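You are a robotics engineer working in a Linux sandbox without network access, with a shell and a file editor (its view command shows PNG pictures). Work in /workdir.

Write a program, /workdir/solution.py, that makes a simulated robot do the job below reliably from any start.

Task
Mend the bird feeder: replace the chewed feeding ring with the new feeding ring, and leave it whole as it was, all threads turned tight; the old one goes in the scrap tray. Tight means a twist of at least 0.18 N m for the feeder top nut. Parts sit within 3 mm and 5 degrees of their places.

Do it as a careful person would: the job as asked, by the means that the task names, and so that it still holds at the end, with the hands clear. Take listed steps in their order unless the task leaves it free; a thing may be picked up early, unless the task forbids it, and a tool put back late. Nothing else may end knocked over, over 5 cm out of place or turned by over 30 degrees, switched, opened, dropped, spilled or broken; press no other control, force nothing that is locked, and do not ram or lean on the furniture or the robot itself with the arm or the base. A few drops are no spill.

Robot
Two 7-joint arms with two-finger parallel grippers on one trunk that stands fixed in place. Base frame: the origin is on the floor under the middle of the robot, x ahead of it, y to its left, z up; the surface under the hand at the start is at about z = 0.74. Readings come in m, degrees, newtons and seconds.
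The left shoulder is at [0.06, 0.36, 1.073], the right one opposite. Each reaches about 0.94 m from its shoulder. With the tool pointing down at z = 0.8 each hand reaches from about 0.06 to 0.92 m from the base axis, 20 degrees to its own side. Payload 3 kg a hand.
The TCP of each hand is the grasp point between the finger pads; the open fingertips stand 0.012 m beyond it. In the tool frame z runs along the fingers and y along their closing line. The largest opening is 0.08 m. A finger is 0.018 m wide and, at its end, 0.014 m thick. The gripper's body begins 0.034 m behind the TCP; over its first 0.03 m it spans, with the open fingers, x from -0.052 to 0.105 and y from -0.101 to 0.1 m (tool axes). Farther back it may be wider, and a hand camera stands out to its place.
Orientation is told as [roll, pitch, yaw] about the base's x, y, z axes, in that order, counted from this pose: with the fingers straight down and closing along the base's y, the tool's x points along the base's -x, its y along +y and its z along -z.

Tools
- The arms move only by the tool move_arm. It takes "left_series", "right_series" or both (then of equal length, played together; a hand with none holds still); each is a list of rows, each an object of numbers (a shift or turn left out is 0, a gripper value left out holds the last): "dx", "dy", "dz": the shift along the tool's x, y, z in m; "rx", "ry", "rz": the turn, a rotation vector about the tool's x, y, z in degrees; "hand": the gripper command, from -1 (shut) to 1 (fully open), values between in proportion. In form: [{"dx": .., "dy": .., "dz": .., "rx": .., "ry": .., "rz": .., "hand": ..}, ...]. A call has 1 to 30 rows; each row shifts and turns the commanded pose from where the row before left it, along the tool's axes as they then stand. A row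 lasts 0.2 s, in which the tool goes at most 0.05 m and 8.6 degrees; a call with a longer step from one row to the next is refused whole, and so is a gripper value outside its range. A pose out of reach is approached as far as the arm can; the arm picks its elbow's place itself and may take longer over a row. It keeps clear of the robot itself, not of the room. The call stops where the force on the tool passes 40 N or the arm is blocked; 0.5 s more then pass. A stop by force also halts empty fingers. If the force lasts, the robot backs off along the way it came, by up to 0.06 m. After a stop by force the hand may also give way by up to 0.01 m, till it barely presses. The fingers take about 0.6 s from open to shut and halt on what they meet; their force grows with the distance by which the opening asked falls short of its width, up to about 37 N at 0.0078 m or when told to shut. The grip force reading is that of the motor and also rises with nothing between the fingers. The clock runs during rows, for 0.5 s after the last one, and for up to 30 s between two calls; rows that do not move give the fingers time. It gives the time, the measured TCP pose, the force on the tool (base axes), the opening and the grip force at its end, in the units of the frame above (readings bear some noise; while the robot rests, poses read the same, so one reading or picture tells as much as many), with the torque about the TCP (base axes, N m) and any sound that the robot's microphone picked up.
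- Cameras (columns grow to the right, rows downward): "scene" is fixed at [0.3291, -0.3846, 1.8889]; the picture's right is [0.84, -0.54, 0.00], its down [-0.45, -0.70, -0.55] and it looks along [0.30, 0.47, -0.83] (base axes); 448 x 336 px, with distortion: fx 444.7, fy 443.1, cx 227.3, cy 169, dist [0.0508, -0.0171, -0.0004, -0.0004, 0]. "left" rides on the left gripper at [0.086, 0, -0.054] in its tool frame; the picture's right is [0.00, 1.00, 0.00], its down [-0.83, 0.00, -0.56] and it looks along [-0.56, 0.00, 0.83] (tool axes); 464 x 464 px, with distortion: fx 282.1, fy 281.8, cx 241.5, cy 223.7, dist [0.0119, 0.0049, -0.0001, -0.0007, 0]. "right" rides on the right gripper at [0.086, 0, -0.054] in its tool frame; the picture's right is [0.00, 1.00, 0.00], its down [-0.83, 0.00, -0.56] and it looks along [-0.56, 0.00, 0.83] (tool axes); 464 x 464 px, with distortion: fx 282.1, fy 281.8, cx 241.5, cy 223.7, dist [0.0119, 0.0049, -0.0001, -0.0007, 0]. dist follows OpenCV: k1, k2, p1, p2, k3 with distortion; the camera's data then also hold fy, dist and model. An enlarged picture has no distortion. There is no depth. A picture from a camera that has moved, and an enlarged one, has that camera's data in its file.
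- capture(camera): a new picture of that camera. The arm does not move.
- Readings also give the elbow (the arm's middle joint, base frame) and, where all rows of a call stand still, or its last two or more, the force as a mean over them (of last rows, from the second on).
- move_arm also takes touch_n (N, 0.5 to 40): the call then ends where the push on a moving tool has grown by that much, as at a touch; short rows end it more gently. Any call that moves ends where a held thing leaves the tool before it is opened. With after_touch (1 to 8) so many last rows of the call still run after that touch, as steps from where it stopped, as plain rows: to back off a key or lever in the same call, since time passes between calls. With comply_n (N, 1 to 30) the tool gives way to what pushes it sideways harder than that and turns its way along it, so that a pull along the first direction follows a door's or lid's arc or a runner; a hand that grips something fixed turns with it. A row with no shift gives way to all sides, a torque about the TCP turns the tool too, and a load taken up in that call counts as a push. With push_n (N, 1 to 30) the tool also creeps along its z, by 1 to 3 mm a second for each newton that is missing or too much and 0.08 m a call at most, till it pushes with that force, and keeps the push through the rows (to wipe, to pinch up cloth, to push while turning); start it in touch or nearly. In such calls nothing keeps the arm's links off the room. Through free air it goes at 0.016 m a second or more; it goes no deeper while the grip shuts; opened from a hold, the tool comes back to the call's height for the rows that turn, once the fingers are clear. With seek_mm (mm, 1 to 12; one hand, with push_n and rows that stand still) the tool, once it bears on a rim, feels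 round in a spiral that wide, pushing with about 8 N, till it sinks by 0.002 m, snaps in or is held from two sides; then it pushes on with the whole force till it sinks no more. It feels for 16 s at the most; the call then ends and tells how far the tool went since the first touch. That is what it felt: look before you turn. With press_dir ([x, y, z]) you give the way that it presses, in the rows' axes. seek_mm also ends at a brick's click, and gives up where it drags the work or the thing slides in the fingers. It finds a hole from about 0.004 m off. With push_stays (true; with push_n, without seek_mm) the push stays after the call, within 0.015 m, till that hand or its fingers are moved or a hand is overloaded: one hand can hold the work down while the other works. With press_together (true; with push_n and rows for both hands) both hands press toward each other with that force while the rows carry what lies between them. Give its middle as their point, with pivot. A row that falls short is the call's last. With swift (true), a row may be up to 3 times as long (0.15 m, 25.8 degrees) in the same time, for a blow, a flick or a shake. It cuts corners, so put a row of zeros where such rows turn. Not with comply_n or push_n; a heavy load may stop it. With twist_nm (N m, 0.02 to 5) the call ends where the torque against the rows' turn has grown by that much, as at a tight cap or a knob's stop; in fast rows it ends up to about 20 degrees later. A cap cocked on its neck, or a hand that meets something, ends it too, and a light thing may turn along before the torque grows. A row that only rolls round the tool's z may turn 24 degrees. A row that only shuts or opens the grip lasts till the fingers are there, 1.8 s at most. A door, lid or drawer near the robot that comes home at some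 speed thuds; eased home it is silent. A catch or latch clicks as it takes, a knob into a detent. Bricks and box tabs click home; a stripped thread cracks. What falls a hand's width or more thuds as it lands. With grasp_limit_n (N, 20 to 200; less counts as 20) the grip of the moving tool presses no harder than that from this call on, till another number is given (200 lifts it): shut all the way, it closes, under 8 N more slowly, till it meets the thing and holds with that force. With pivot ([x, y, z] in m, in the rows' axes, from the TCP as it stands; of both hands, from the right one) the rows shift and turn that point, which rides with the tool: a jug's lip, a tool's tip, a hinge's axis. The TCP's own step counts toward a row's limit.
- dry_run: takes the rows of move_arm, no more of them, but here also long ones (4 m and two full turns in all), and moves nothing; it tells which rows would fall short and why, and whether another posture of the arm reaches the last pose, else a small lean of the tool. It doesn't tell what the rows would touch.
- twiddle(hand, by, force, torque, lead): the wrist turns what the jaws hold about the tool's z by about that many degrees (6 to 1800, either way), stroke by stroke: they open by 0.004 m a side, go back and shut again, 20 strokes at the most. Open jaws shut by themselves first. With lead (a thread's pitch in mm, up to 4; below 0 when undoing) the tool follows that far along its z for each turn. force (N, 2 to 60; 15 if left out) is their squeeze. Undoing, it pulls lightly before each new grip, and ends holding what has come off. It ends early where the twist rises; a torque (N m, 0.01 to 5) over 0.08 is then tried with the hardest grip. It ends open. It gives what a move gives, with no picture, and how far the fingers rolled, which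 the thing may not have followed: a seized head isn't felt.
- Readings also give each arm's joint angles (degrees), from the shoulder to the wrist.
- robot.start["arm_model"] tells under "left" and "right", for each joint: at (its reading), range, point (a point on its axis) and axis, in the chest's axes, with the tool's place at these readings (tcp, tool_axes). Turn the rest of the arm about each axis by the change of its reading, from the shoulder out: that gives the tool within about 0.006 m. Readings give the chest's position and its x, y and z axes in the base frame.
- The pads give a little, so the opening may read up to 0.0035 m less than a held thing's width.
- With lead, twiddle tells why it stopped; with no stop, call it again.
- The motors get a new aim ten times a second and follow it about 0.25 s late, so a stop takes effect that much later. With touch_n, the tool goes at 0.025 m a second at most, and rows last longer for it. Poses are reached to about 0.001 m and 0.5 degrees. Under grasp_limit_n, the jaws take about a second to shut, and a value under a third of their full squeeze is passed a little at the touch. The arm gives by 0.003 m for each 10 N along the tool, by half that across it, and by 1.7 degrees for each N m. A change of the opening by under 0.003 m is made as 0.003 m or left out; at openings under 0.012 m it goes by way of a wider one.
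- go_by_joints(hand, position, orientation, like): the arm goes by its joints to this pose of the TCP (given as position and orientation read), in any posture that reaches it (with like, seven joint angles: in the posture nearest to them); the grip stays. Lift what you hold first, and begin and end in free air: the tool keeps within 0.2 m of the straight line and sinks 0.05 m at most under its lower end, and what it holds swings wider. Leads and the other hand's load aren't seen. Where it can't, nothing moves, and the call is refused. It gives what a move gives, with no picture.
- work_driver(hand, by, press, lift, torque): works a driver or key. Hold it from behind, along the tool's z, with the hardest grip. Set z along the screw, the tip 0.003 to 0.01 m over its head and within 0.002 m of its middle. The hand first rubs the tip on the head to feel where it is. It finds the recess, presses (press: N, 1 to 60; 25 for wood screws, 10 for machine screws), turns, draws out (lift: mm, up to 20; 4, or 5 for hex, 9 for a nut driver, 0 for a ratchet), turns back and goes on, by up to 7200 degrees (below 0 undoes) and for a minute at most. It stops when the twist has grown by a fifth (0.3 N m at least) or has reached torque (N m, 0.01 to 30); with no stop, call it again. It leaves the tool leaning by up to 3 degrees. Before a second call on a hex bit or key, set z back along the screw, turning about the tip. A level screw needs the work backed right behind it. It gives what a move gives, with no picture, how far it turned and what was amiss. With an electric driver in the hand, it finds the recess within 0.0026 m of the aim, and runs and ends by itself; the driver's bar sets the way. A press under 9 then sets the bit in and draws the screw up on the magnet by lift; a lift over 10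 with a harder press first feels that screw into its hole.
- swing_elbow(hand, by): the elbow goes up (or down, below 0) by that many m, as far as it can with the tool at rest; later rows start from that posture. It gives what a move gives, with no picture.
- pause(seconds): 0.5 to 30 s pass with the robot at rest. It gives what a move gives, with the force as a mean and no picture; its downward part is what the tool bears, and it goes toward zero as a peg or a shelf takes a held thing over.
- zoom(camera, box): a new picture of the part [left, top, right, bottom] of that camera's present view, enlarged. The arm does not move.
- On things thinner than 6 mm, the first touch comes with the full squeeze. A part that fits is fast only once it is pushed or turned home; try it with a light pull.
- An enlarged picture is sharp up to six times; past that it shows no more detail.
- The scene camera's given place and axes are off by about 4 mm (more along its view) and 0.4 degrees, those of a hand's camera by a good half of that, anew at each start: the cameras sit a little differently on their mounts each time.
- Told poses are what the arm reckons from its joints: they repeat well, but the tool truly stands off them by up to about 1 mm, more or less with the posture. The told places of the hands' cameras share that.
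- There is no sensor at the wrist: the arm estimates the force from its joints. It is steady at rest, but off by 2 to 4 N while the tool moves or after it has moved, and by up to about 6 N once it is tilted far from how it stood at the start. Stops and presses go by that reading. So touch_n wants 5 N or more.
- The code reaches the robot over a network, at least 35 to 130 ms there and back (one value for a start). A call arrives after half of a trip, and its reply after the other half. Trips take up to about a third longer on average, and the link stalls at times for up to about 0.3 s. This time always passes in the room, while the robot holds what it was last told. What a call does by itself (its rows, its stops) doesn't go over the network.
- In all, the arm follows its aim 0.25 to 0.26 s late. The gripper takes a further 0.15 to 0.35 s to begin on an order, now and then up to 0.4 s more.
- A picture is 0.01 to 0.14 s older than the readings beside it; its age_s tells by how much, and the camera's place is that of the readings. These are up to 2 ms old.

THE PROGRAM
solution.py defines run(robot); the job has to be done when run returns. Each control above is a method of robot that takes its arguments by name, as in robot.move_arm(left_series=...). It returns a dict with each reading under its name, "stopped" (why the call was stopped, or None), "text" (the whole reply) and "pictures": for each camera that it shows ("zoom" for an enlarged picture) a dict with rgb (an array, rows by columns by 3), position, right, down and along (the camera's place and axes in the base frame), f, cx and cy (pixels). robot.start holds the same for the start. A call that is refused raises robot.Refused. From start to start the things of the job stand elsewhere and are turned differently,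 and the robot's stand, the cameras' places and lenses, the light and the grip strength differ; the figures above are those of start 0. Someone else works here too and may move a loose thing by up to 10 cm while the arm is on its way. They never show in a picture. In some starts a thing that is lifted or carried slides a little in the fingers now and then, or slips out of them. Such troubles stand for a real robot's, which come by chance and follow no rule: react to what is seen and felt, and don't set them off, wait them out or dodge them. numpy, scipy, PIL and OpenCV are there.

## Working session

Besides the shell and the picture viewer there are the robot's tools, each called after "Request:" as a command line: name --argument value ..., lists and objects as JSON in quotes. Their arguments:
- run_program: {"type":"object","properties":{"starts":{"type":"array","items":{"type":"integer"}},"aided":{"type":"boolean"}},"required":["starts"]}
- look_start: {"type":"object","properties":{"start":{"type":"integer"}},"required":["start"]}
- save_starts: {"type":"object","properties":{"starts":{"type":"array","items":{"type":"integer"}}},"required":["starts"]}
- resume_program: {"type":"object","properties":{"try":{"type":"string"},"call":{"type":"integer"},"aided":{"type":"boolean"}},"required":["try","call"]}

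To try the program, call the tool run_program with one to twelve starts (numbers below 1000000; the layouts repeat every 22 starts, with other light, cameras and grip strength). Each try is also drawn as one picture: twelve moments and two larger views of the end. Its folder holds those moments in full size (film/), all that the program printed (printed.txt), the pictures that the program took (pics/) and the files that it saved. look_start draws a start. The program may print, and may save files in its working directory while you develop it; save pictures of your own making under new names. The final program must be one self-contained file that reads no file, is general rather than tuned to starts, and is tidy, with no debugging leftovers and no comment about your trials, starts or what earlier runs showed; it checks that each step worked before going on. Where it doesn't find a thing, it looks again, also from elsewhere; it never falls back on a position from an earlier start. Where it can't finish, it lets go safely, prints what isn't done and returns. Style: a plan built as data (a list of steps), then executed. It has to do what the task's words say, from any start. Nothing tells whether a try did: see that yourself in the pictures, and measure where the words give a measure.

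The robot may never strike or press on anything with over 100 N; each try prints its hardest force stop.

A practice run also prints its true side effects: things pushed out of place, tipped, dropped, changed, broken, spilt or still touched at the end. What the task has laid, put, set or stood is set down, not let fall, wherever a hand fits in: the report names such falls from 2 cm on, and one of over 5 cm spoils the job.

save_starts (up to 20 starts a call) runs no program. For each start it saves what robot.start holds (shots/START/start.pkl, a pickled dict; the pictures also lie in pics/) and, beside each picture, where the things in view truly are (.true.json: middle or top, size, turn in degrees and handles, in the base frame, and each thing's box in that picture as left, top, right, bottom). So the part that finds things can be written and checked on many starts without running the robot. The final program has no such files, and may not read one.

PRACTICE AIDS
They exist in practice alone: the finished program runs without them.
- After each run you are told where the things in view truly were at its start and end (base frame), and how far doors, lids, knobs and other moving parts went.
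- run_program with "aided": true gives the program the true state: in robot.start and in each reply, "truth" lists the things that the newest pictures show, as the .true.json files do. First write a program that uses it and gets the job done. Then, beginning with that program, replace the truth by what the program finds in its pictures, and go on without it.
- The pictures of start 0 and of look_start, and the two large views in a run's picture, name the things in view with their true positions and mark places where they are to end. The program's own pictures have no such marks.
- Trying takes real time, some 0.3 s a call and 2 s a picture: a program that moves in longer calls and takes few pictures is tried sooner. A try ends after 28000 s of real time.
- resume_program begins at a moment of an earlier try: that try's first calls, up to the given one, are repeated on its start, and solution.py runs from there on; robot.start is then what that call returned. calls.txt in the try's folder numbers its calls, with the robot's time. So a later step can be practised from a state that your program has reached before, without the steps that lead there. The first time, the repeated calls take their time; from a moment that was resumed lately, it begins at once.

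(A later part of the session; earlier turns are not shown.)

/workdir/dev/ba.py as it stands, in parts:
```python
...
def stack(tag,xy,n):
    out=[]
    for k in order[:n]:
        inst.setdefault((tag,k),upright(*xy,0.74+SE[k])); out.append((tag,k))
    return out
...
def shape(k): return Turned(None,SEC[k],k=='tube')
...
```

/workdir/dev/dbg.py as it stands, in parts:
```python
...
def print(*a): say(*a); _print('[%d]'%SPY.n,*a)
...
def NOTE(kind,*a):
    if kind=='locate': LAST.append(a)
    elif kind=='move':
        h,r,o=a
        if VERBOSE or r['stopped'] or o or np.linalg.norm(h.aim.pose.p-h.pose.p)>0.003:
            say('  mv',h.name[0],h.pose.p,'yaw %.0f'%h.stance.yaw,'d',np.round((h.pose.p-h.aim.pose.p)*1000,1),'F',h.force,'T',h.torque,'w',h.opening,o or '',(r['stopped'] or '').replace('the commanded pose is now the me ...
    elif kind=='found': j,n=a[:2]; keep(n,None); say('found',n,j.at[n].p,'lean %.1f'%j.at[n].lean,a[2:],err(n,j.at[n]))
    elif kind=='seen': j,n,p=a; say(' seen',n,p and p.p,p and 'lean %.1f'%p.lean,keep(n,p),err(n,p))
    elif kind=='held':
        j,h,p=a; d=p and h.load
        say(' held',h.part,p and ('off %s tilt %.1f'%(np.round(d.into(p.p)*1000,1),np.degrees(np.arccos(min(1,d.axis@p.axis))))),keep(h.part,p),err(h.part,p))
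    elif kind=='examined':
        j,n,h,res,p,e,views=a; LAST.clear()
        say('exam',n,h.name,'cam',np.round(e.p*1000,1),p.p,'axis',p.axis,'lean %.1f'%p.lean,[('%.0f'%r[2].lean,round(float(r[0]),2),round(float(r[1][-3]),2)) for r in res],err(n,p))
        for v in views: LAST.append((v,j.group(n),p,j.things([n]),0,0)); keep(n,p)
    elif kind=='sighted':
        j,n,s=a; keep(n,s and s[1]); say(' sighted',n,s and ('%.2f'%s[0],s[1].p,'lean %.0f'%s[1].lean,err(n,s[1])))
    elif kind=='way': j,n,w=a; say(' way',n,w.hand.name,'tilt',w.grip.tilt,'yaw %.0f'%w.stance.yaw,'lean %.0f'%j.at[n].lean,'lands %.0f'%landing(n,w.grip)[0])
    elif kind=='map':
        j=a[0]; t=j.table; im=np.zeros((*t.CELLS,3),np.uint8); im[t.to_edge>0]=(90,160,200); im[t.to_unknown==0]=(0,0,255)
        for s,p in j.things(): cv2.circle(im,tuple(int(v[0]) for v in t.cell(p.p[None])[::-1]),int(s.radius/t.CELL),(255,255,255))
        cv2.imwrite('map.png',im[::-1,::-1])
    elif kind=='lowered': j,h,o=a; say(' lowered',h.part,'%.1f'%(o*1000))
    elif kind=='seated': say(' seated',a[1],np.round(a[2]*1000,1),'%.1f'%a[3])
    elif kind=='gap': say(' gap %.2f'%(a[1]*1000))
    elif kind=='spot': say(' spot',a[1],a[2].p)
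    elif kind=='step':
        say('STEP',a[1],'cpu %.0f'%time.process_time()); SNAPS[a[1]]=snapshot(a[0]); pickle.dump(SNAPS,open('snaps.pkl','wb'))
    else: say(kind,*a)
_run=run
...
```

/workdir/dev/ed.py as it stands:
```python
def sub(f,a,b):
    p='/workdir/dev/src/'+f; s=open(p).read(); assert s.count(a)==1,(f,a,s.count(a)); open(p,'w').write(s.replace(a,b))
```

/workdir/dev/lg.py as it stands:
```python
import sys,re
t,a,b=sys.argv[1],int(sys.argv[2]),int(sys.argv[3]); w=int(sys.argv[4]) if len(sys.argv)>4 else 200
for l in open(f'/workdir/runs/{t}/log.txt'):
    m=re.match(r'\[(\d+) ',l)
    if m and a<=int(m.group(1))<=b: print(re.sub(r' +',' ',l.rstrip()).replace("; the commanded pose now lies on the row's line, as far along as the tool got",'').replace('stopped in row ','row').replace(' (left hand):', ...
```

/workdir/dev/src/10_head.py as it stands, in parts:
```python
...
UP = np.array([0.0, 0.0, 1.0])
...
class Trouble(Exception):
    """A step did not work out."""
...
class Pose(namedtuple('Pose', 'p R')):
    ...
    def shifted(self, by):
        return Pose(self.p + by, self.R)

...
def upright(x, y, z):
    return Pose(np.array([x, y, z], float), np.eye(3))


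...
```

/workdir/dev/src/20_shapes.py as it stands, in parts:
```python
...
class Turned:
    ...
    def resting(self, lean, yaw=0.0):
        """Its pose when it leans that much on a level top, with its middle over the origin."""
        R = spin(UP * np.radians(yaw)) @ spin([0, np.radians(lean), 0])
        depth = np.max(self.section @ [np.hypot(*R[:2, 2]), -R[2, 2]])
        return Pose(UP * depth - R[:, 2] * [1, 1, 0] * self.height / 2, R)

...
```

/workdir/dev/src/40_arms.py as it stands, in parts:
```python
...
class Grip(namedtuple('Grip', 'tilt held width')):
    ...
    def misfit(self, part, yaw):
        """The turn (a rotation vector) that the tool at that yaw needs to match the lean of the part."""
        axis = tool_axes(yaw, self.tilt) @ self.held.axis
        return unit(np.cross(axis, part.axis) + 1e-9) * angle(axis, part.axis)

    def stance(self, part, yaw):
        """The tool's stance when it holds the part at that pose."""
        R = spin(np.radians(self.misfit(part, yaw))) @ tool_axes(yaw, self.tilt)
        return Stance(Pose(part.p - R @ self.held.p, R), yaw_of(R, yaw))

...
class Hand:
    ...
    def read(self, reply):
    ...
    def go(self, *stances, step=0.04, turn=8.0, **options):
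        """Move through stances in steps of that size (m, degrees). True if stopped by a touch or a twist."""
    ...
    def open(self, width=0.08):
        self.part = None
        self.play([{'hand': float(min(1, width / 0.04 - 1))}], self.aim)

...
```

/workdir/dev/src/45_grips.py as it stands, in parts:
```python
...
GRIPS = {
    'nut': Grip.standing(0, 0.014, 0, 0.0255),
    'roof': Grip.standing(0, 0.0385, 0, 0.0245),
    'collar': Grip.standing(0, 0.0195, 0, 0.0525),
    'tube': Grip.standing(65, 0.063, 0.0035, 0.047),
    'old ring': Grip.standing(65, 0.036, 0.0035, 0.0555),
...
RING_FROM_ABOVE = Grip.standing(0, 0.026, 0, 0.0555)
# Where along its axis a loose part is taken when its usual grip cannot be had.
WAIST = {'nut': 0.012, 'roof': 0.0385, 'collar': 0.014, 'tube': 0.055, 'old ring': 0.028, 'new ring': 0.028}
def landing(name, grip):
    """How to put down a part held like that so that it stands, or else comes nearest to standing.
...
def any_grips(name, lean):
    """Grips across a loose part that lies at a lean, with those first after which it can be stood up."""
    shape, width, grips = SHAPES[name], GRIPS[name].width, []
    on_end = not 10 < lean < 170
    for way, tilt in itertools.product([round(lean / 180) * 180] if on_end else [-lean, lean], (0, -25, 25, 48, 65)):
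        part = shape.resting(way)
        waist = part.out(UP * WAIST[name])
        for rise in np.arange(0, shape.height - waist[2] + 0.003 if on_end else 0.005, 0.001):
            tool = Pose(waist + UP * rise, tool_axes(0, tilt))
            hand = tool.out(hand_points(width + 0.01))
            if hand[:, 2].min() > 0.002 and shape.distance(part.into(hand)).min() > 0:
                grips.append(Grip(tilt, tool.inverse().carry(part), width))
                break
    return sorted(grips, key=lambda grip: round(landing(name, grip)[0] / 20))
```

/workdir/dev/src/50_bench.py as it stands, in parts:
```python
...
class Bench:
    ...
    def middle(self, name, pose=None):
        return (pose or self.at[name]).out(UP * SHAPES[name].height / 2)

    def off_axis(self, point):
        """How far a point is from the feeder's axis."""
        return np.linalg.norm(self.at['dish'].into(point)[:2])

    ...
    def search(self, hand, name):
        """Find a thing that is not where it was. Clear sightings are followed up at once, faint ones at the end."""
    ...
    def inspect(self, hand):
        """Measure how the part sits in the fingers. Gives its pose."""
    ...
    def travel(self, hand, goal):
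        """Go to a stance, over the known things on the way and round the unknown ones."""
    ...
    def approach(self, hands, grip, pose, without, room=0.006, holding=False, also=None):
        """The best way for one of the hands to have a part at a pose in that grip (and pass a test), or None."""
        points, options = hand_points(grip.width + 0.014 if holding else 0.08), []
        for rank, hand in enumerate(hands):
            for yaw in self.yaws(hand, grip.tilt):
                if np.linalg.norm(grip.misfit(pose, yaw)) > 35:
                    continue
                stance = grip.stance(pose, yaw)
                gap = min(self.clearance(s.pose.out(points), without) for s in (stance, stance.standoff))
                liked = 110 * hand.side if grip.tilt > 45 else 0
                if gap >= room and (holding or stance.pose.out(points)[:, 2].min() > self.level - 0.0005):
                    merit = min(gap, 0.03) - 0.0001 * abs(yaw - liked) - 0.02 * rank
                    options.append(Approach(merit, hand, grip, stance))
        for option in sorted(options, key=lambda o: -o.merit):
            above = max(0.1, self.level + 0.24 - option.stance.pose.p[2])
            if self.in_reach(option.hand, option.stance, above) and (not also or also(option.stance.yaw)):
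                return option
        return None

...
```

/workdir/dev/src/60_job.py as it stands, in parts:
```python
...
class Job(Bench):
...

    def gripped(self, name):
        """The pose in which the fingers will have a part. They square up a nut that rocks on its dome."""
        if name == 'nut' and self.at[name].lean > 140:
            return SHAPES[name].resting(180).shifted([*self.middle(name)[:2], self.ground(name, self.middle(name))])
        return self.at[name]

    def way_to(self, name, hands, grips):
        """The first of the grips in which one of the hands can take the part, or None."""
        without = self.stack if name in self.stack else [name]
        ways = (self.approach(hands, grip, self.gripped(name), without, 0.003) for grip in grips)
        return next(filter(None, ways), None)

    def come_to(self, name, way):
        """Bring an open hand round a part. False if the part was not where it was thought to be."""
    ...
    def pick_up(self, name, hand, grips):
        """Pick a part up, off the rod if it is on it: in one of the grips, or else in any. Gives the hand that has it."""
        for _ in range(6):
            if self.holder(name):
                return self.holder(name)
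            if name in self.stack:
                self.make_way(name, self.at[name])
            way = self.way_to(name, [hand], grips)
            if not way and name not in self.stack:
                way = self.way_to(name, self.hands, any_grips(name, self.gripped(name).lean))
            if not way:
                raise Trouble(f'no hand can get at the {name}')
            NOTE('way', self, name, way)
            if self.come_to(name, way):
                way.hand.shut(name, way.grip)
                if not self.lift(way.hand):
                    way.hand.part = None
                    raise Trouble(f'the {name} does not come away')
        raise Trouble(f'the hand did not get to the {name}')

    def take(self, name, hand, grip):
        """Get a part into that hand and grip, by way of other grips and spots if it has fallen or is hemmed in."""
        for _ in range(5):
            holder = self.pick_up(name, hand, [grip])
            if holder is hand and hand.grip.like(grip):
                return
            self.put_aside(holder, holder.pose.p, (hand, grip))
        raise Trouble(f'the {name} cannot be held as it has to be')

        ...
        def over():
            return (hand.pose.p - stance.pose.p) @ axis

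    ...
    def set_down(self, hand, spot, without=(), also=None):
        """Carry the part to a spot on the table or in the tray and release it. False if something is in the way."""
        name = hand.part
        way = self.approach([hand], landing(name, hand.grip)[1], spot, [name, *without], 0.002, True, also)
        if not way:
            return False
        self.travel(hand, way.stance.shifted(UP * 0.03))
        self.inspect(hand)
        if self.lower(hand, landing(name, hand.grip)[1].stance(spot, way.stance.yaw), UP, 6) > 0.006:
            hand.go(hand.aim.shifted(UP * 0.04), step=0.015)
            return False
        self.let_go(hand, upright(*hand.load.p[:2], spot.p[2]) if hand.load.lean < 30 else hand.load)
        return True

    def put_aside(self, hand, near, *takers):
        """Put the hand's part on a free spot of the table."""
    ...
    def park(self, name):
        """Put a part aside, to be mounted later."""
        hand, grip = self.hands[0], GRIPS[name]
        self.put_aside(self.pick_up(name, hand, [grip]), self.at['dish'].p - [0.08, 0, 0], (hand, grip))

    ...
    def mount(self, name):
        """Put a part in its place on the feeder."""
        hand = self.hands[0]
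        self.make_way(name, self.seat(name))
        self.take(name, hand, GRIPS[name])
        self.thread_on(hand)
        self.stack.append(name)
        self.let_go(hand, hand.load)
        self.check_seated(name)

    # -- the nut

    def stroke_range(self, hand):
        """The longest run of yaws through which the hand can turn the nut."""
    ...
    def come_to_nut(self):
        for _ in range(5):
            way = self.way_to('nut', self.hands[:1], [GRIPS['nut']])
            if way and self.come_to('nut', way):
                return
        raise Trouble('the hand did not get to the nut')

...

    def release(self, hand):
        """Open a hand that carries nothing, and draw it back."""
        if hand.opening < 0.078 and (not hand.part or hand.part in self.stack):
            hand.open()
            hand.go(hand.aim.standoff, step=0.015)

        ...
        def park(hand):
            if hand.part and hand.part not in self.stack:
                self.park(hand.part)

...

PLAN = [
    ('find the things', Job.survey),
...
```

View /workdir/dev/m.png

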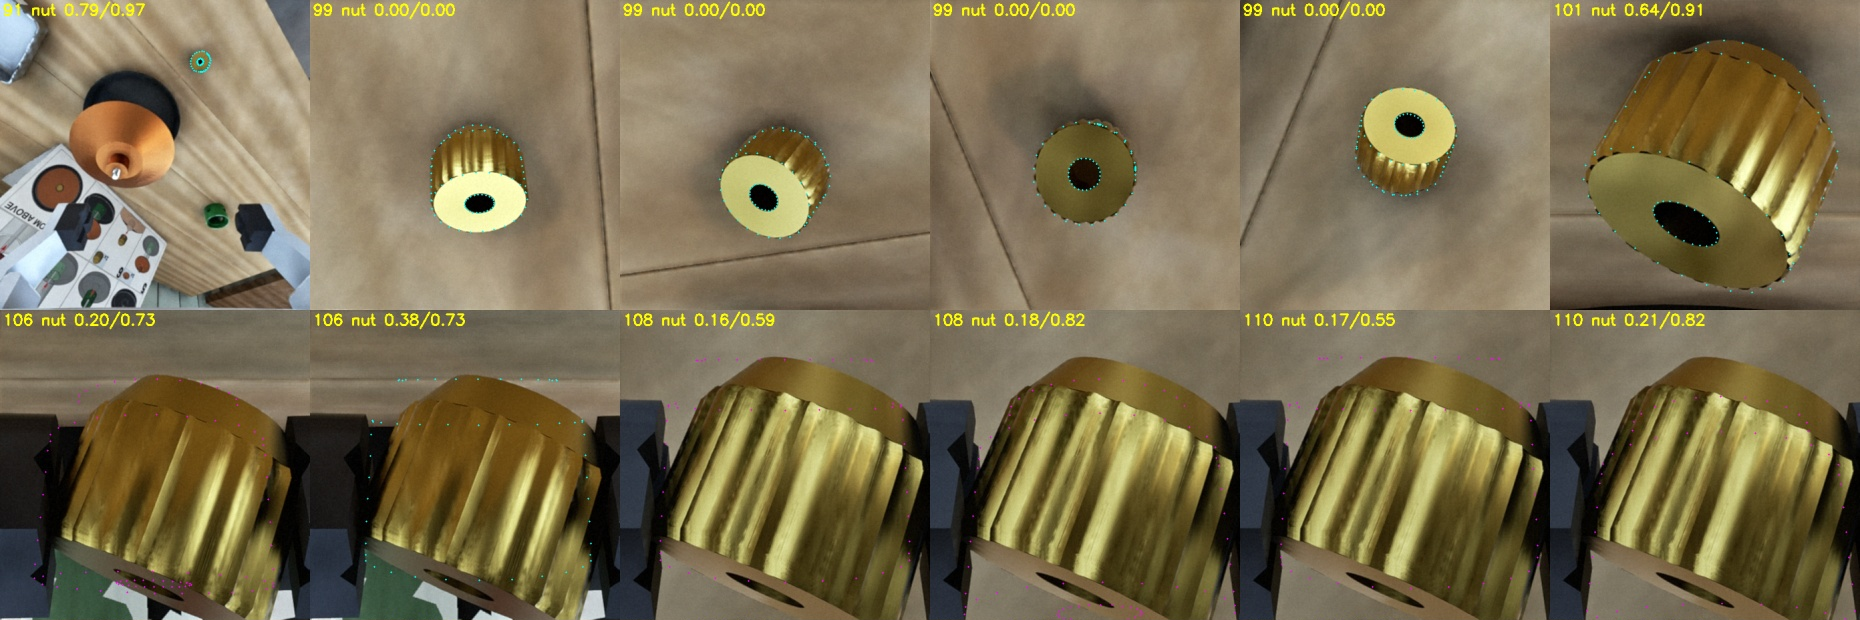

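```bash
cd /workdir/dev && cat > /tmp/e.py <<'EOF'
import sys; sys.path.insert(0,'/workdir/dev')
from ed import sub
p='/workdir/dev/src/60_job.py'; s=open(p).read()
a=s.index("    def gripped(self, name):"); b=s.index("    def way_to(")
s=s[:a]+s[b:]; s=s.replace("self.gripped(name)","self.at[name]")
a=s.index("    def release(self, hand):"); b=s.index("PLAN = [")
s=s[:a]+'''    def empty(self, hand):
        """Leave a hand open and drawn back, with what it carried on the table."""
        if hand.part and hand.part not in self.stack:
            grip = GRIPS[hand.part]
            self.put_aside(hand, hand.pose.p, (self.hands[0], grip), (hand, grip))
        elif hand.opening < 0.078:
            hand.open()
            hand.go(hand.aim.standoff, step=0.015)

    def recover(self):
        """Get back to a state from which a step can start over."""
        for hand in self.hands:
            self.empty(hand)
            if hand.lost and hand.lost[0] not in self.stack:
                name, pose = hand.lost
                self.at[name] = upright(*pose.p[:2], self.level)
                self.search(hand, name)
            hand.lost = None

    def put_straight_down(self, hand):
        if hand.part and hand.part not in self.stack:
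            hand.go(hand.aim.shifted(UP * (self.level - hand.pose.p[2])), step=0.005, touch_n=6)
            hand.part = None

    def give_up(self):
        """Put down whatever is held, and draw the hands back."""
        for hand, action in itertools.product(self.hands, (self.empty, self.put_straight_down, self.empty, self.rest)):
            with contextlib.suppress(Trouble, self.robot.Refused):
                action(hand)


'''+s[b:]
open(p,'w').write(s)
sub('60_job.py', '''        self.travel(hand, way.stance.shifted(UP * 0.03))
        self.inspect(hand)
''', '''        self.travel(hand, way.stance.shifted(UP * 0.03))
        with contextlib.suppress(Trouble):
            self.inspect(hand)
''')
sub('60_job.py', '''            if not way:
                raise Trouble(f'no hand can get at the {name}')
            NOTE('way', self, name, way)
            if self.come_to(name, way):
''', '''            NOTE('way', self, name, way)
            if not way:
                self.fetch_from_under_roof(name)
            elif self.come_to(name, way):
''')
sub('60_job.py', '''    def take(self, name, hand, grip):''', '''    def fetch_from_under_roof(self, name):
        """Move a loose part that no hand can get at, with the roof out of the way meanwhile."""
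        if name in self.stack or self.stack[-1] != 'roof' or self.off_axis(self.middle(name)) > 0.15:
            raise Trouble(f'no hand can get at the {name}')
        self.park('roof')
        self.park(name)
        self.mount('roof')

    def take(self, name, hand, grip):''')
sub('60_job.py', '''        hand = self.hands[0]
        low, high = self.stroke_range(hand)
        if 'nut' in self.stack:
            self.come_to_nut()
        else:
            self.take('nut', hand, GRIPS['nut'])
''', '''        hand = self.hands[0]
        low, high = self.stroke_range(hand)
        if 'roof' not in self.stack:
            self.mount('roof')
        if 'nut' in self.stack:
            self.come_to_nut()
        else:
            self.take('nut', hand, GRIPS['nut'])
''')
sub('45_grips.py', '''    on_end = not 10 < lean < 170
    for way, tilt in itertools.product([round(lean / 180) * 180] if on_end else [-lean, lean], (0, -25, 25, 48, 65)):
        part = shape.resting(way)
''', '''    on_end = not 10 < lean < 170
    for yaw, tilt in itertools.product(range(0, 360, 360 if on_end else 45 if lean > 140 else 180), TILTS):
        part = shape.resting(180 * round(lean / 180) if on_end else lean, yaw)
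''')
sub('45_grips.py', '''# Where along its axis''', '''TILTS = (0, -25, 25, 48, 65)
# Where along its axis''')
sub('50_bench.py', '''                if np.linalg.norm(grip.misfit(pose, yaw)) > 35:
                    continue
''', '''                misfit = np.linalg.norm(grip.misfit(pose, yaw))
                if misfit > 35:
                    continue
''')
sub('50_bench.py', "merit = min(gap, 0.03) - 0.0001 * abs(yaw - liked) - 0.02 * rank", "merit = min(gap, 0.03) - 0.0001 * abs(yaw - liked) - 0.0005 * misfit - 0.02 * rank")
EOF
python /tmp/e.py; sed -i "s/elif kind=='way': j,n,w=a;/elif kind=='way' and a[2]: j,n,w=a;/; s/    else: say(kind,\*a)/    else: say(kind,*a[kind=='way':])/" dbg.py; python mkdrop.py 036_start34:88:12 036_start54:334 036_start46:211 036_start57:244:2 036_start44:235:2 >/dev/null && ./build.sh dev res.py; python - <<'EOF'
from t6 import *
for n,l in (('nut',157),('nut',90),('nut',0),('collar',90),('collar',180),('new ring',36),('new ring',90),('new ring',180),('tube',90),('roof',145)):
    t=time.time(); G=any_grips(n,l); print(n,l,len(G),[(g.tilt,round(landing(n,g)[0])) for g in G][:12],'%.1fs'%(time.time()-t))
EOF
```

```text
nut 157 8 [(0, 111), (0, 137), (0, 137), (0, 183), (0, 196), (0, 203), (0, 203), (0, 196)] 0.1s
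nut 90 8 [(-25, 10), (48, 17), (0, 63), (48, 90), (0, 90), (-25, 90), (25, 90), (25, 90)] 0.1s
nut 0 4 [(0, 0), (-25, 0), (25, 0), (48, 0)] 0.0s
collar 90 10 [(65, 2), (-25, 9), (48, 17), (0, 47), (48, 90), (0, 90), (-25, 90), (25, 90), (25, 90), (65, 90)] 0.1s
collar 180 4 [(-25, 90), (0, 180), (25, 180), (48, 180)] 0.0s
new ring 36 10 [(25, 0), (48, 0), (65, 0), (0, 0), (-25, 0), (25, 0), (0, 11), (48, 19), (-25, 90), (65, 90)] 0.1s
new ring 90 10 [(65, 0), (-25, 0), (48, 17), (0, 25), (48, 90), (0, 90), (-25, 90), (25, 90), (25, 90), (65, 90)] 0.1s
new ring 180 5 [(65, 90), (-25, 90), (0, 180), (25, 180), (48, 180)] 0.0s
tube 90 7 [(-25, 0), (48, 17), (0, 25), (0, 90), (-25, 90), (25, 90), (25, 90)] 0.0s
roof 145 0 [] 0.0s
```

Request:
resume_program --try "036_start54" --call 334 --aided true

```text
start 54: the program ran to its end; ended at 1232 s after 364 calls; force stops 0; side effects: feeder ring old was dropped, not set down; feeder roof was dropped, not set down; feeder nut was dropped, not set down; picture: runs/040_start54/film.png
truly, at the start (base frame, m): bird feeder dish middle [0.663, 0.045, 0.821], turned -137.0 degrees; new feeding ring middle [0.721, 0.284, 0.758], turned -94.0 degrees; seed tube middle [0.663, 0.045, 0.816], turned -137.0 degrees; feeder roof middle [0.663, 0.045, 0.868], turned -137.0 degrees; feeder top nut middle [0.663, 0.045, 0.902], turned -137.0 degrees; chewed feeding ring middle [0.663, 0.045, 0.766], turned -137.0 degrees; feeder scrap top [0.7, -0.28, 0.744], turned -90.0 degrees; scrap tray middle [0.7, -0.28, 0.755], turned -90.0 degrees
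truly, at the end (base frame, m): bird feeder dish middle [0.667, 0.041, 0.821], turned -137.0 degrees; new feeding ring middle [0.666, 0.041, 0.766], turned -99.0 degrees; seed tube middle [0.667, 0.041, 0.816], turned -132.0 degrees; tube collar middle [0.667, 0.042, 0.859], turned -134.0 degrees; feeder roof middle [0.791, -0.047, 0.765], turned -125.0 degrees; feeder top nut middle [0.667, 0.041, 0.908], turned 33.0 degrees; chewed feeding ring middle [0.608, 0.289, 0.768], turned -145.0 degrees; feeder scrap top [0.7, -0.28, 0.744], turned -90.0 degrees
[517] Trouble: the nut cannot be held as it has to be.
[525] Trouble: the nut slipped out of the fingers.
[594] Trouble: the nut is not between the fingers.
[635] Trouble: the dish is nowhere to be seen.
[697] Trouble: the dish is nowhere to be seen.
[698] Not done: screw the nut on tight.
```

Request:
resume_program --try "036_start34" --call 88 --aided true

```text
start 34: the program ran to its end; ended at 388 s after 93 calls; force stops 0; side effects: none; picture: runs/041_start34/film.png
truly, at the start (base frame, m): bird feeder dish middle [0.723, -0.044, 0.821], turned -114.0 degrees; new feeding ring middle [0.774, 0.275, 0.758], turned -87.0 degrees; seed tube middle [0.723, -0.044, 0.816], turned -114.0 degrees; feeder roof middle [0.723, -0.044, 0.868], turned -114.0 degrees; feeder top nut middle [0.723, -0.044, 0.902], turned -114.0 degrees; chewed feeding ring middle [0.723, -0.044, 0.766], turned -114.0 degrees; feeder scrap top [0.75, -0.28, 0.744], turned -90.0 degrees
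truly, at the end (base frame, m): bird feeder dish middle [0.723, -0.043, 0.821], turned -112.0 degrees; new feeding ring middle [0.774, 0.275, 0.758], turned -87.0 degrees; seed tube middle [0.724, -0.043, 0.816], turned -113.0 degrees; feeder roof middle [0.724, -0.043, 0.868], turned -115.0 degrees; feeder top nut middle [0.559, 0.009, 0.753], turned -90.0 degrees; chewed feeding ring middle [0.724, -0.043, 0.766], turned -113.0 degrees; feeder scrap top [0.75, -0.28, 0.744], turned -90.0 degrees
[106] Trouble: the nut does not show between the fingers.
[176] Trouble: the left arm does not reach.
[177] Trouble: the left arm does not reach.
[178] Trouble: the left arm does not reach.
[179] Trouble: the left arm does not reach.
[180] Trouble: the left arm does not reach.
[181] Not done: take the roof off; take the collar off; get the new ring ready; take the tube off; take the chewed ring off; put the new ring on; put the tube on; put the collar on; put the roof on; screw the nut on tight; put the chewed ring in the scrap tray.
```

```bash
cd /workdir/dev && python lg.py 040_start54 366 600 190 | grep -E "exam|way|held nut|Trouble|seen nut|lowered|seen roof N" | sed 's/array//g; s/cam \[[^]]*\]//' | cut -c1-170 | head -70
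```

```text
[367 647s] exam nut left  [0.7618 0.036 0.7636] axis [ 0.0477 0.3983 -0.916 ] lean 156.4 [('156', 0.53, 0.67), ('20', 0.29, 0.35)] err [-0.6 -0.2 0.7] tilt 157 yaw -110.0
[367 647s] way nut None
[367 647s] way roof left tilt 0 yaw 0 lean 0 lands 0
[381 673s] lowered roof 0.4
[385 678s] way nut left tilt 0 yaw -181 lean 156 lands 204
[387 684s] seen nut [0.7625 0.0353 0.7638] lean 156.2 0.67/0.94 err [ 0.1 -1. 0.8] tilt 157 yaw -110.0
[392 691s] held nut off [-1.1 -2. 0.5] tilt 0.9 0.71/0.82 err [ 0.9 -0.5 0.5] tilt 158 yaw -110.0
[395 700s] held nut off [-1.8 -1.2 -0.4] tilt 1.5 0.69/0.84 0.70/0.81 err [-3.7 -1.2 1.9] tilt 163 yaw 69.0
[397 704s] lowered nut 2.9
[401 708s] seen nut None None 0.29/0.89 0.20/0.94
[412 732s] exam nut left  [ 0.5038 -0.0106 0.7642] axis [-0.0183 -0.031 -0.9994] lean 177.9 [('178', 0.67, 0.65), ('137', 0.2, 0.16), ('177', 0.67, 0.64), ('16', 0.1, 0.2
[412 732s] way roof left tilt 0 yaw 0 lean 0 lands 0
[431 768s] lowered roof -1.4
[435 772s] way nut left tilt -25 yaw 0 lean 178 lands 104
[437 776s] seen nut [ 0.5022 -0.0103 0.7647] lean 178.0 0.70/0.94 err [-2. -0.6 0.7] tilt 180 yaw 66.0
[442 783s] held nut off [ 1.7 -0.2 1.7] tilt 1.6 0.60/0.78 0.36/0.57 err [-3. 0.2 -0.1] tilt 179 yaw 68.0
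[445 791s] held nut off [-0.3 0.8 1.6] tilt 1.5 0.58/0.87 0.59/0.87 0.58/0.87 err [-0.9 -0.8 2.4] tilt 98 yaw -153.0
[447 794s] lowered nut 1.5
[451 799s] seen nut [0.4938 0.0251 0.7588] lean 99.9 0.34/1.00 err [-0.2 0.9 3.7] tilt 90 yaw -151.0
[451 799s] way nut left tilt 0 yaw -60 lean 100 lands 90
[453 806s] seen nut [0.4936 0.0266 0.7575] lean 100.2 0.43/0.94 err [-0.4 2.4 2.4] tilt 90 yaw -151.0
[458 813s] held nut off [2.9 0.3 0.3] tilt 0.9 0.53/0.85 0.44/1.00 0.39/0.80 err [-0.7 1.4 -0.1] tilt 90 yaw -150.0
[460 817s] held nut off [ 1. -0.1 1.2] tilt 1.3 0.51/0.93 0.55/0.93 0.47/0.70 err [-0.5 0.6 -0.8] tilt 81 yaw -87.0
[462 821s] lowered nut -1.0
[466 825s] seen nut [0.4891 0.0102 0.7541] lean 90.0 0.67/0.94 err [-0.9 0.3 1.1] tilt 90 yaw -90.0
[466 825s] way nut left tilt 0 yaw -179 lean 90 lands 63
[468 831s] seen nut [0.4903 0.0092 0.7534] lean 90.0 0.69/1.00 err [ 0.3 -0.8 0.4] tilt 90 yaw -90.0
[471 836s] way nut left tilt 0 yaw 0 lean 90 lands 90
[473 841s] seen nut [0.489 0.0102 0.7543] lean 89.5 0.70/0.97 err [-1. 0.3 1.4] tilt 90 yaw -90.0
[478 848s] held nut off [1.7 0.4 1.5] tilt 1.4 0.70/0.91 0.72/0.90 0.51/0.79 err [ 0.9 -0. -0.7] tilt 90 yaw -90.0
[480 850s] held nut off [-0.2 -0.2 -0.2] tilt 0.5 0.75/0.90 0.76/0.90 0.73/0.90 err [0.3 0.2 0.5] tilt 92 yaw -90.0
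[482 854s] lowered nut -0.8
[486 857s] seen nut [0.485 0.0031 0.7543] lean 90.1 0.66/0.95 err [-1. -0.7 1.3] tilt 90 yaw -87.0
[486 857s] way nut left tilt 0 yaw 1 lean 90 lands 90
[488 859s] seen nut [0.4846 0.0031 0.7549] lean 89.8 0.67/0.97 err [-1.4 -0.5 2. ] tilt 90 yaw -87.0
[493 865s] held nut off [3.2 0.4 2.8] tilt 1.3 0.65/0.91 0.72/0.88 0.55/0.81 err [ 1.8 0.1 -1.5] tilt 90 yaw -87.0
[495 867s] held nut off [ 0.3 -0.3 0.6] tilt 0.2 0.75/0.89 0.75/0.92 err [ 1.8 0.3 -1.2] tilt 91 yaw -90.0
[497 871s] lowered nut -2.0
[501 875s] seen nut [ 0.4851 -0.0096 0.7534] lean 89.5 0.67/0.96 err [ 0.1 -0.5 0.5] tilt 90 yaw -90.0
[501 875s] way nut left tilt 0 yaw -180 lean 89 lands 62
[503 881s] seen nut [ 0.4858 -0.0105 0.753 ] lean 89.8 0.70/1.00 err [ 0.8 -1.5 0.1] tilt 90 yaw -90.0
[508 888s] held nut off [ 0.7 -1.2 -0.4] tilt 0.4 0.73/0.87 err [ 0.2 -1.7 -0.1] tilt 90 yaw -91.0
[511 900s] held nut off [0.8 0.4 0.1] tilt 0.6 0.70/0.90 0.70/0.90 0.72/0.87 err [-0.5 -1.3 0.7] tilt 25 yaw -133.0
[513 904s] lowered nut 0.9
[517 908s] seen nut [0.4951 0.0086 0.7403] lean 0.4 0.70/0.98 err [ 0.1 -1.3 0.3] tilt 0 yaw -149.0
[517 908s] Trouble: the nut cannot be held as it has to be.
[517 908s] way nut left tilt 0 yaw 0 lean 0 lands 0
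[519 914s] seen nut [0.4954 0.0096 0.7405] lean 0.4 0.65/1.00 err [ 0.3 -0.5 0.5] tilt 0 yaw -149.0
[524 921s] held nut off [-0.4 -0. -0.3] tilt 0.2 0.52/0.77 err [-0.6 -0.2 1.2] tilt 0 yaw -149.0
[525 922s] Trouble: the nut slipped out of the fingers.
[544 970s] exam nut left  [0.515 0.0868 0.7525] axis [-0.1541 -0.987 0.0457] lean 87.4 [('87', 0.49, 0.42), ('164', 0.21, 0.14), ('97', 0.18, 0.12), ('17', 0.29, 0.24)] e
[544 970s] way nut left tilt 48 yaw 81 lean 87 lands 90
[546 977s] seen nut [0.5145 0.0869 0.7523] lean 87.3 0.52/0.94 err [-0.2 -1. -0.1] tilt 88 yaw 178.0
[551 984s] held nut off [-0.5 -0.6 -1.4] tilt 0.2 0.61/0.92 0.60/0.88 0.59/0.91 err [-1.2 -0.5 0.4] tilt 88 yaw 177.0
[554 993s] held nut off [-1.6 -0.3 -0.1] tilt 0.3 0.45/0.88 0.45/0.87 0.49/0.88 err [0.8 0. 1.4] tilt 91 yaw -48.0
[556 997s] lowered nut 0.5
[560 1001s] seen nut [0.4917 0.0809 0.7543] lean 88.1 0.47/1.00 0.27/0.96 err [ 1.2 -0.6 1.7] tilt 88 yaw -39.0
[560 1001s] way nut left tilt 0 yaw -135 lean 88 lands 58
[562 1005s] seen nut [0.4917 0.0812 0.7535] lean 87.9 0.58/1.00 err [ 1.1 -0.2 1. ] tilt 88 yaw -39.0
[567 1012s] held nut off [ 1.1 -0.9 -0.1] tilt 0.8 0.74/0.71 0.72/0.69 err [ 0.6 -1. 0. ] tilt 88 yaw -40.0
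[570 1022s] held nut off [0.8 0.3 1. ] tilt 0.6 0.76/0.83 0.76/0.83 err [-0.2 -1.2 0.9] tilt 25 yaw -94.0
[572 1026s] lowered nut 1.0
[576 1030s] seen nut [0.499 0.1009 0.7405] lean 0.4 0.79/1.00 err [ 0. -1.1 0.5] tilt 0 yaw -88.0
[576 1030s] way nut left tilt 0 yaw 0 lean 0 lands 0
[578 1036s] seen nut [0.4994 0.1014 0.7405] lean 0.0 0.65/1.00 err [ 0.4 -0.6 0.5] tilt 0 yaw -88.0
[583 1042s] held nut off [-1.7 0.1 0.8] tilt 0.3 0.50/0.76 0.52/0.76 0.47/0.90 err [-0.6 -0.5 1.5] tilt 0 yaw -88.0
[585 1047s] held nut off [-0.6 -0.1 0.3] tilt 0.6 0.49/0.72 0.38/0.72 0.49/0.72 err [-1.8 -0. 2. ] tilt 0 yaw -88.0
[590 1053s] lowered nut -0.3
[594 1063s] seen roof None None 0.14/0.21
[594 1063s] Trouble: the nut is not between the fingers.
```

```bash
cd /workdir/dev && python lg.py 041_start34 99 181 190 | sed 's/array//g; s/cam \[[^]]*\]//' | grep -v "touch_n" | cut -c1-170 | head -40
```

```text
[99 194s] exam nut left  [ 0.5768 -0.0363 0.7637] axis [ 0.0145 0.4284 -0.9035] lean 154.6 [('155', 0.76, 0.74), ('26', 0.12, 0.18)] err [-1. 1.9 0.9] tilt 157 yaw -17.0
[99 194s] STEP put the nut aside cpu 8
[99 194s] way nut left tilt 0 yaw -45 lean 155 lands 127
[101 203s] seen nut [ 0.5764 -0.0358 0.7645] lean 155.2 0.75/0.94 err [-1.5 2.2 1.6] tilt 157 yaw -17.0
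[106 210s] held nut None 0.21/0.73 0.20/0.78 0.14/0.69
[106 210s] held nut None 0.18/0.85 0.21/0.73 0.14/0.82
[106 210s] Trouble: the nut does not show between the fingers.
[106 210s] spot nut [ 0.56 -0.03 0.7408]
[109 219s] held nut None 0.19/0.88 0.11/0.83 0.13/0.88
[109 219s] held nut None 0.26/0.86 0.22/0.98 0.20/0.91
[111 224s] lowered nut 0.9
[115 228s] seen nut None None 0.15/0.92 0.07/0.62
[116 228s] sighted nut ('0.45', ([ 0.5565, -0.0232, 0.7629]), 'lean 158', 'err [-0.7 0.3 -1.2] tilt 90 yaw -159.0')
[118 238s] sighted nut ('0.48', ([ 0.8885, -0.0196, 0.7544]), 'lean 90', 'err [332.7 -3.4 1.4] tilt 90 yaw -159.0')
[120 247s] sighted nut ('0.43', ([ 0.5546, -0.0253, 0.7408]), 'lean 0', 'err [-3.5 2.7 -0.2] tilt 90 yaw -159.0')
[128 263s] exam nut left  [ 0.5588 -0.0275 0.7447] axis [-0.2276 0.1866 0.9557] lean 17.1 [('150', 0.25, 0.23), ('4', 0.28, 0.27), ('161', 0.2, 0.18), ('154', 0.23, 0.18)
[129 272s] mv l [0.3585 0.4615 1.0381] yaw 0 d [-1.5 1.5 -2.7] F [ 1.5 -1. -0.4] T [ 0.13 -0.03 -0.01] w 0.0794
[137 286s] exam nut right  [ 0.5659 -0.0202 0.7547] axis [-0.9268 -0.3756 -0.0046] lean 90.3 [('85', 0.25, 0.28), ('154', 0.28, 0.25), ('90', 0.27, 0.08), ('8', 0.29, 0.2
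[139 296s] sighted nut ('0.53', ([0.8527, 0.0151, 0.7634]), 'lean 158', 'err [297. 39.2 -0.7] tilt 90 yaw -159.0')
[141 302s] sighted nut ('0.54', ([ 0.5574, -0.0263, 0.7405]), 'lean 0', 'err [-0.5 1.7 -0.5] tilt 90 yaw -159.0')
[150 322s] exam nut left  [ 0.5589 -0.0264 0.7425] axis [-0.1484 -0.024 0.9886] lean 8.6 [('158', 0.21, 0.2), ('9', 0.36, 0.31), ('159', 0.22, 0.21), ('161', 0.23, 0.19),
[159 345s] exam nut right  [ 0.5541 -0.0166 0.7537] axis [ 0.3523 -0.9358 0.0139] lean 89.2 [('154', 0.29, 0.27), ('89', 0.59, 0.58), ('156', 0.21, 0.3), ('19', 0.25, 0.3
[159 345s] way nut left tilt -25 yaw -69 lean 89 lands 90
[162 358s] seen nut [ 0.552 -0.0149 0.7535] lean 89.3 0.76/0.91 err [-1.4 2.1 0.7] tilt 90 yaw -159.0
[167 366s] held nut off [2.2 1. 4.1] tilt 0.9 0.62/0.87 err [ 0.1 -2.6 -1.4] tilt 89 yaw -156.0
[167 366s] spot nut [0.56 0.01 0.7408]
[169 370s] held nut off [-0.2 -0. 0.6] tilt 1.6 0.69/0.84 err [ 1.1 0.2 -1.6] tilt 90 yaw -90.0
[171 374s] lowered nut -2.4
[175 378s] seen nut [0.5476 0.0098 0.7511] lean 91.6 0.55/0.94 err [ 0.6 0.7 -2.3] tilt 90 yaw -90.0
[175 378s] STEP take the roof off cpu 54
[175 378s] way roof left tilt 0 yaw 0 lean 0 lands 0
[176 381s] mv l [ 0.6643 -0.0251 0.9531] yaw 0 d [-58. 18.1 -17.7] F [ 0.7 -1.2 1.4] T [-0.04 -0.16 -0.21] w 0.0797
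[176 381s] Trouble: the left arm does not reach.
[176 381s] way roof left tilt 0 yaw 0 lean 0 lands 0
[177 382s] mv l [ 0.6644 -0.0247 0.9531] yaw 0 d [-57.9 18.5 -17.7] F [ 0.7 -1.2 1.6] T [ 0. -0.18 -0.09] w 0.0797
[177 382s] Trouble: the left arm does not reach.
[177 382s] way roof left tilt 0 yaw 0 lean 0 lands 0
[178 383s] mv l [ 0.6644 -0.0248 0.9531] yaw 0 d [-57.9 18.4 -17.7] F [ 0.6 -1.2 1.6] T [-0.01 -0.19 -0.11] w 0.0797
[178 383s] Trouble: the left arm does not reach.
[178 383s] way roof left tilt 0 yaw 0 lean 0 lands 0
```

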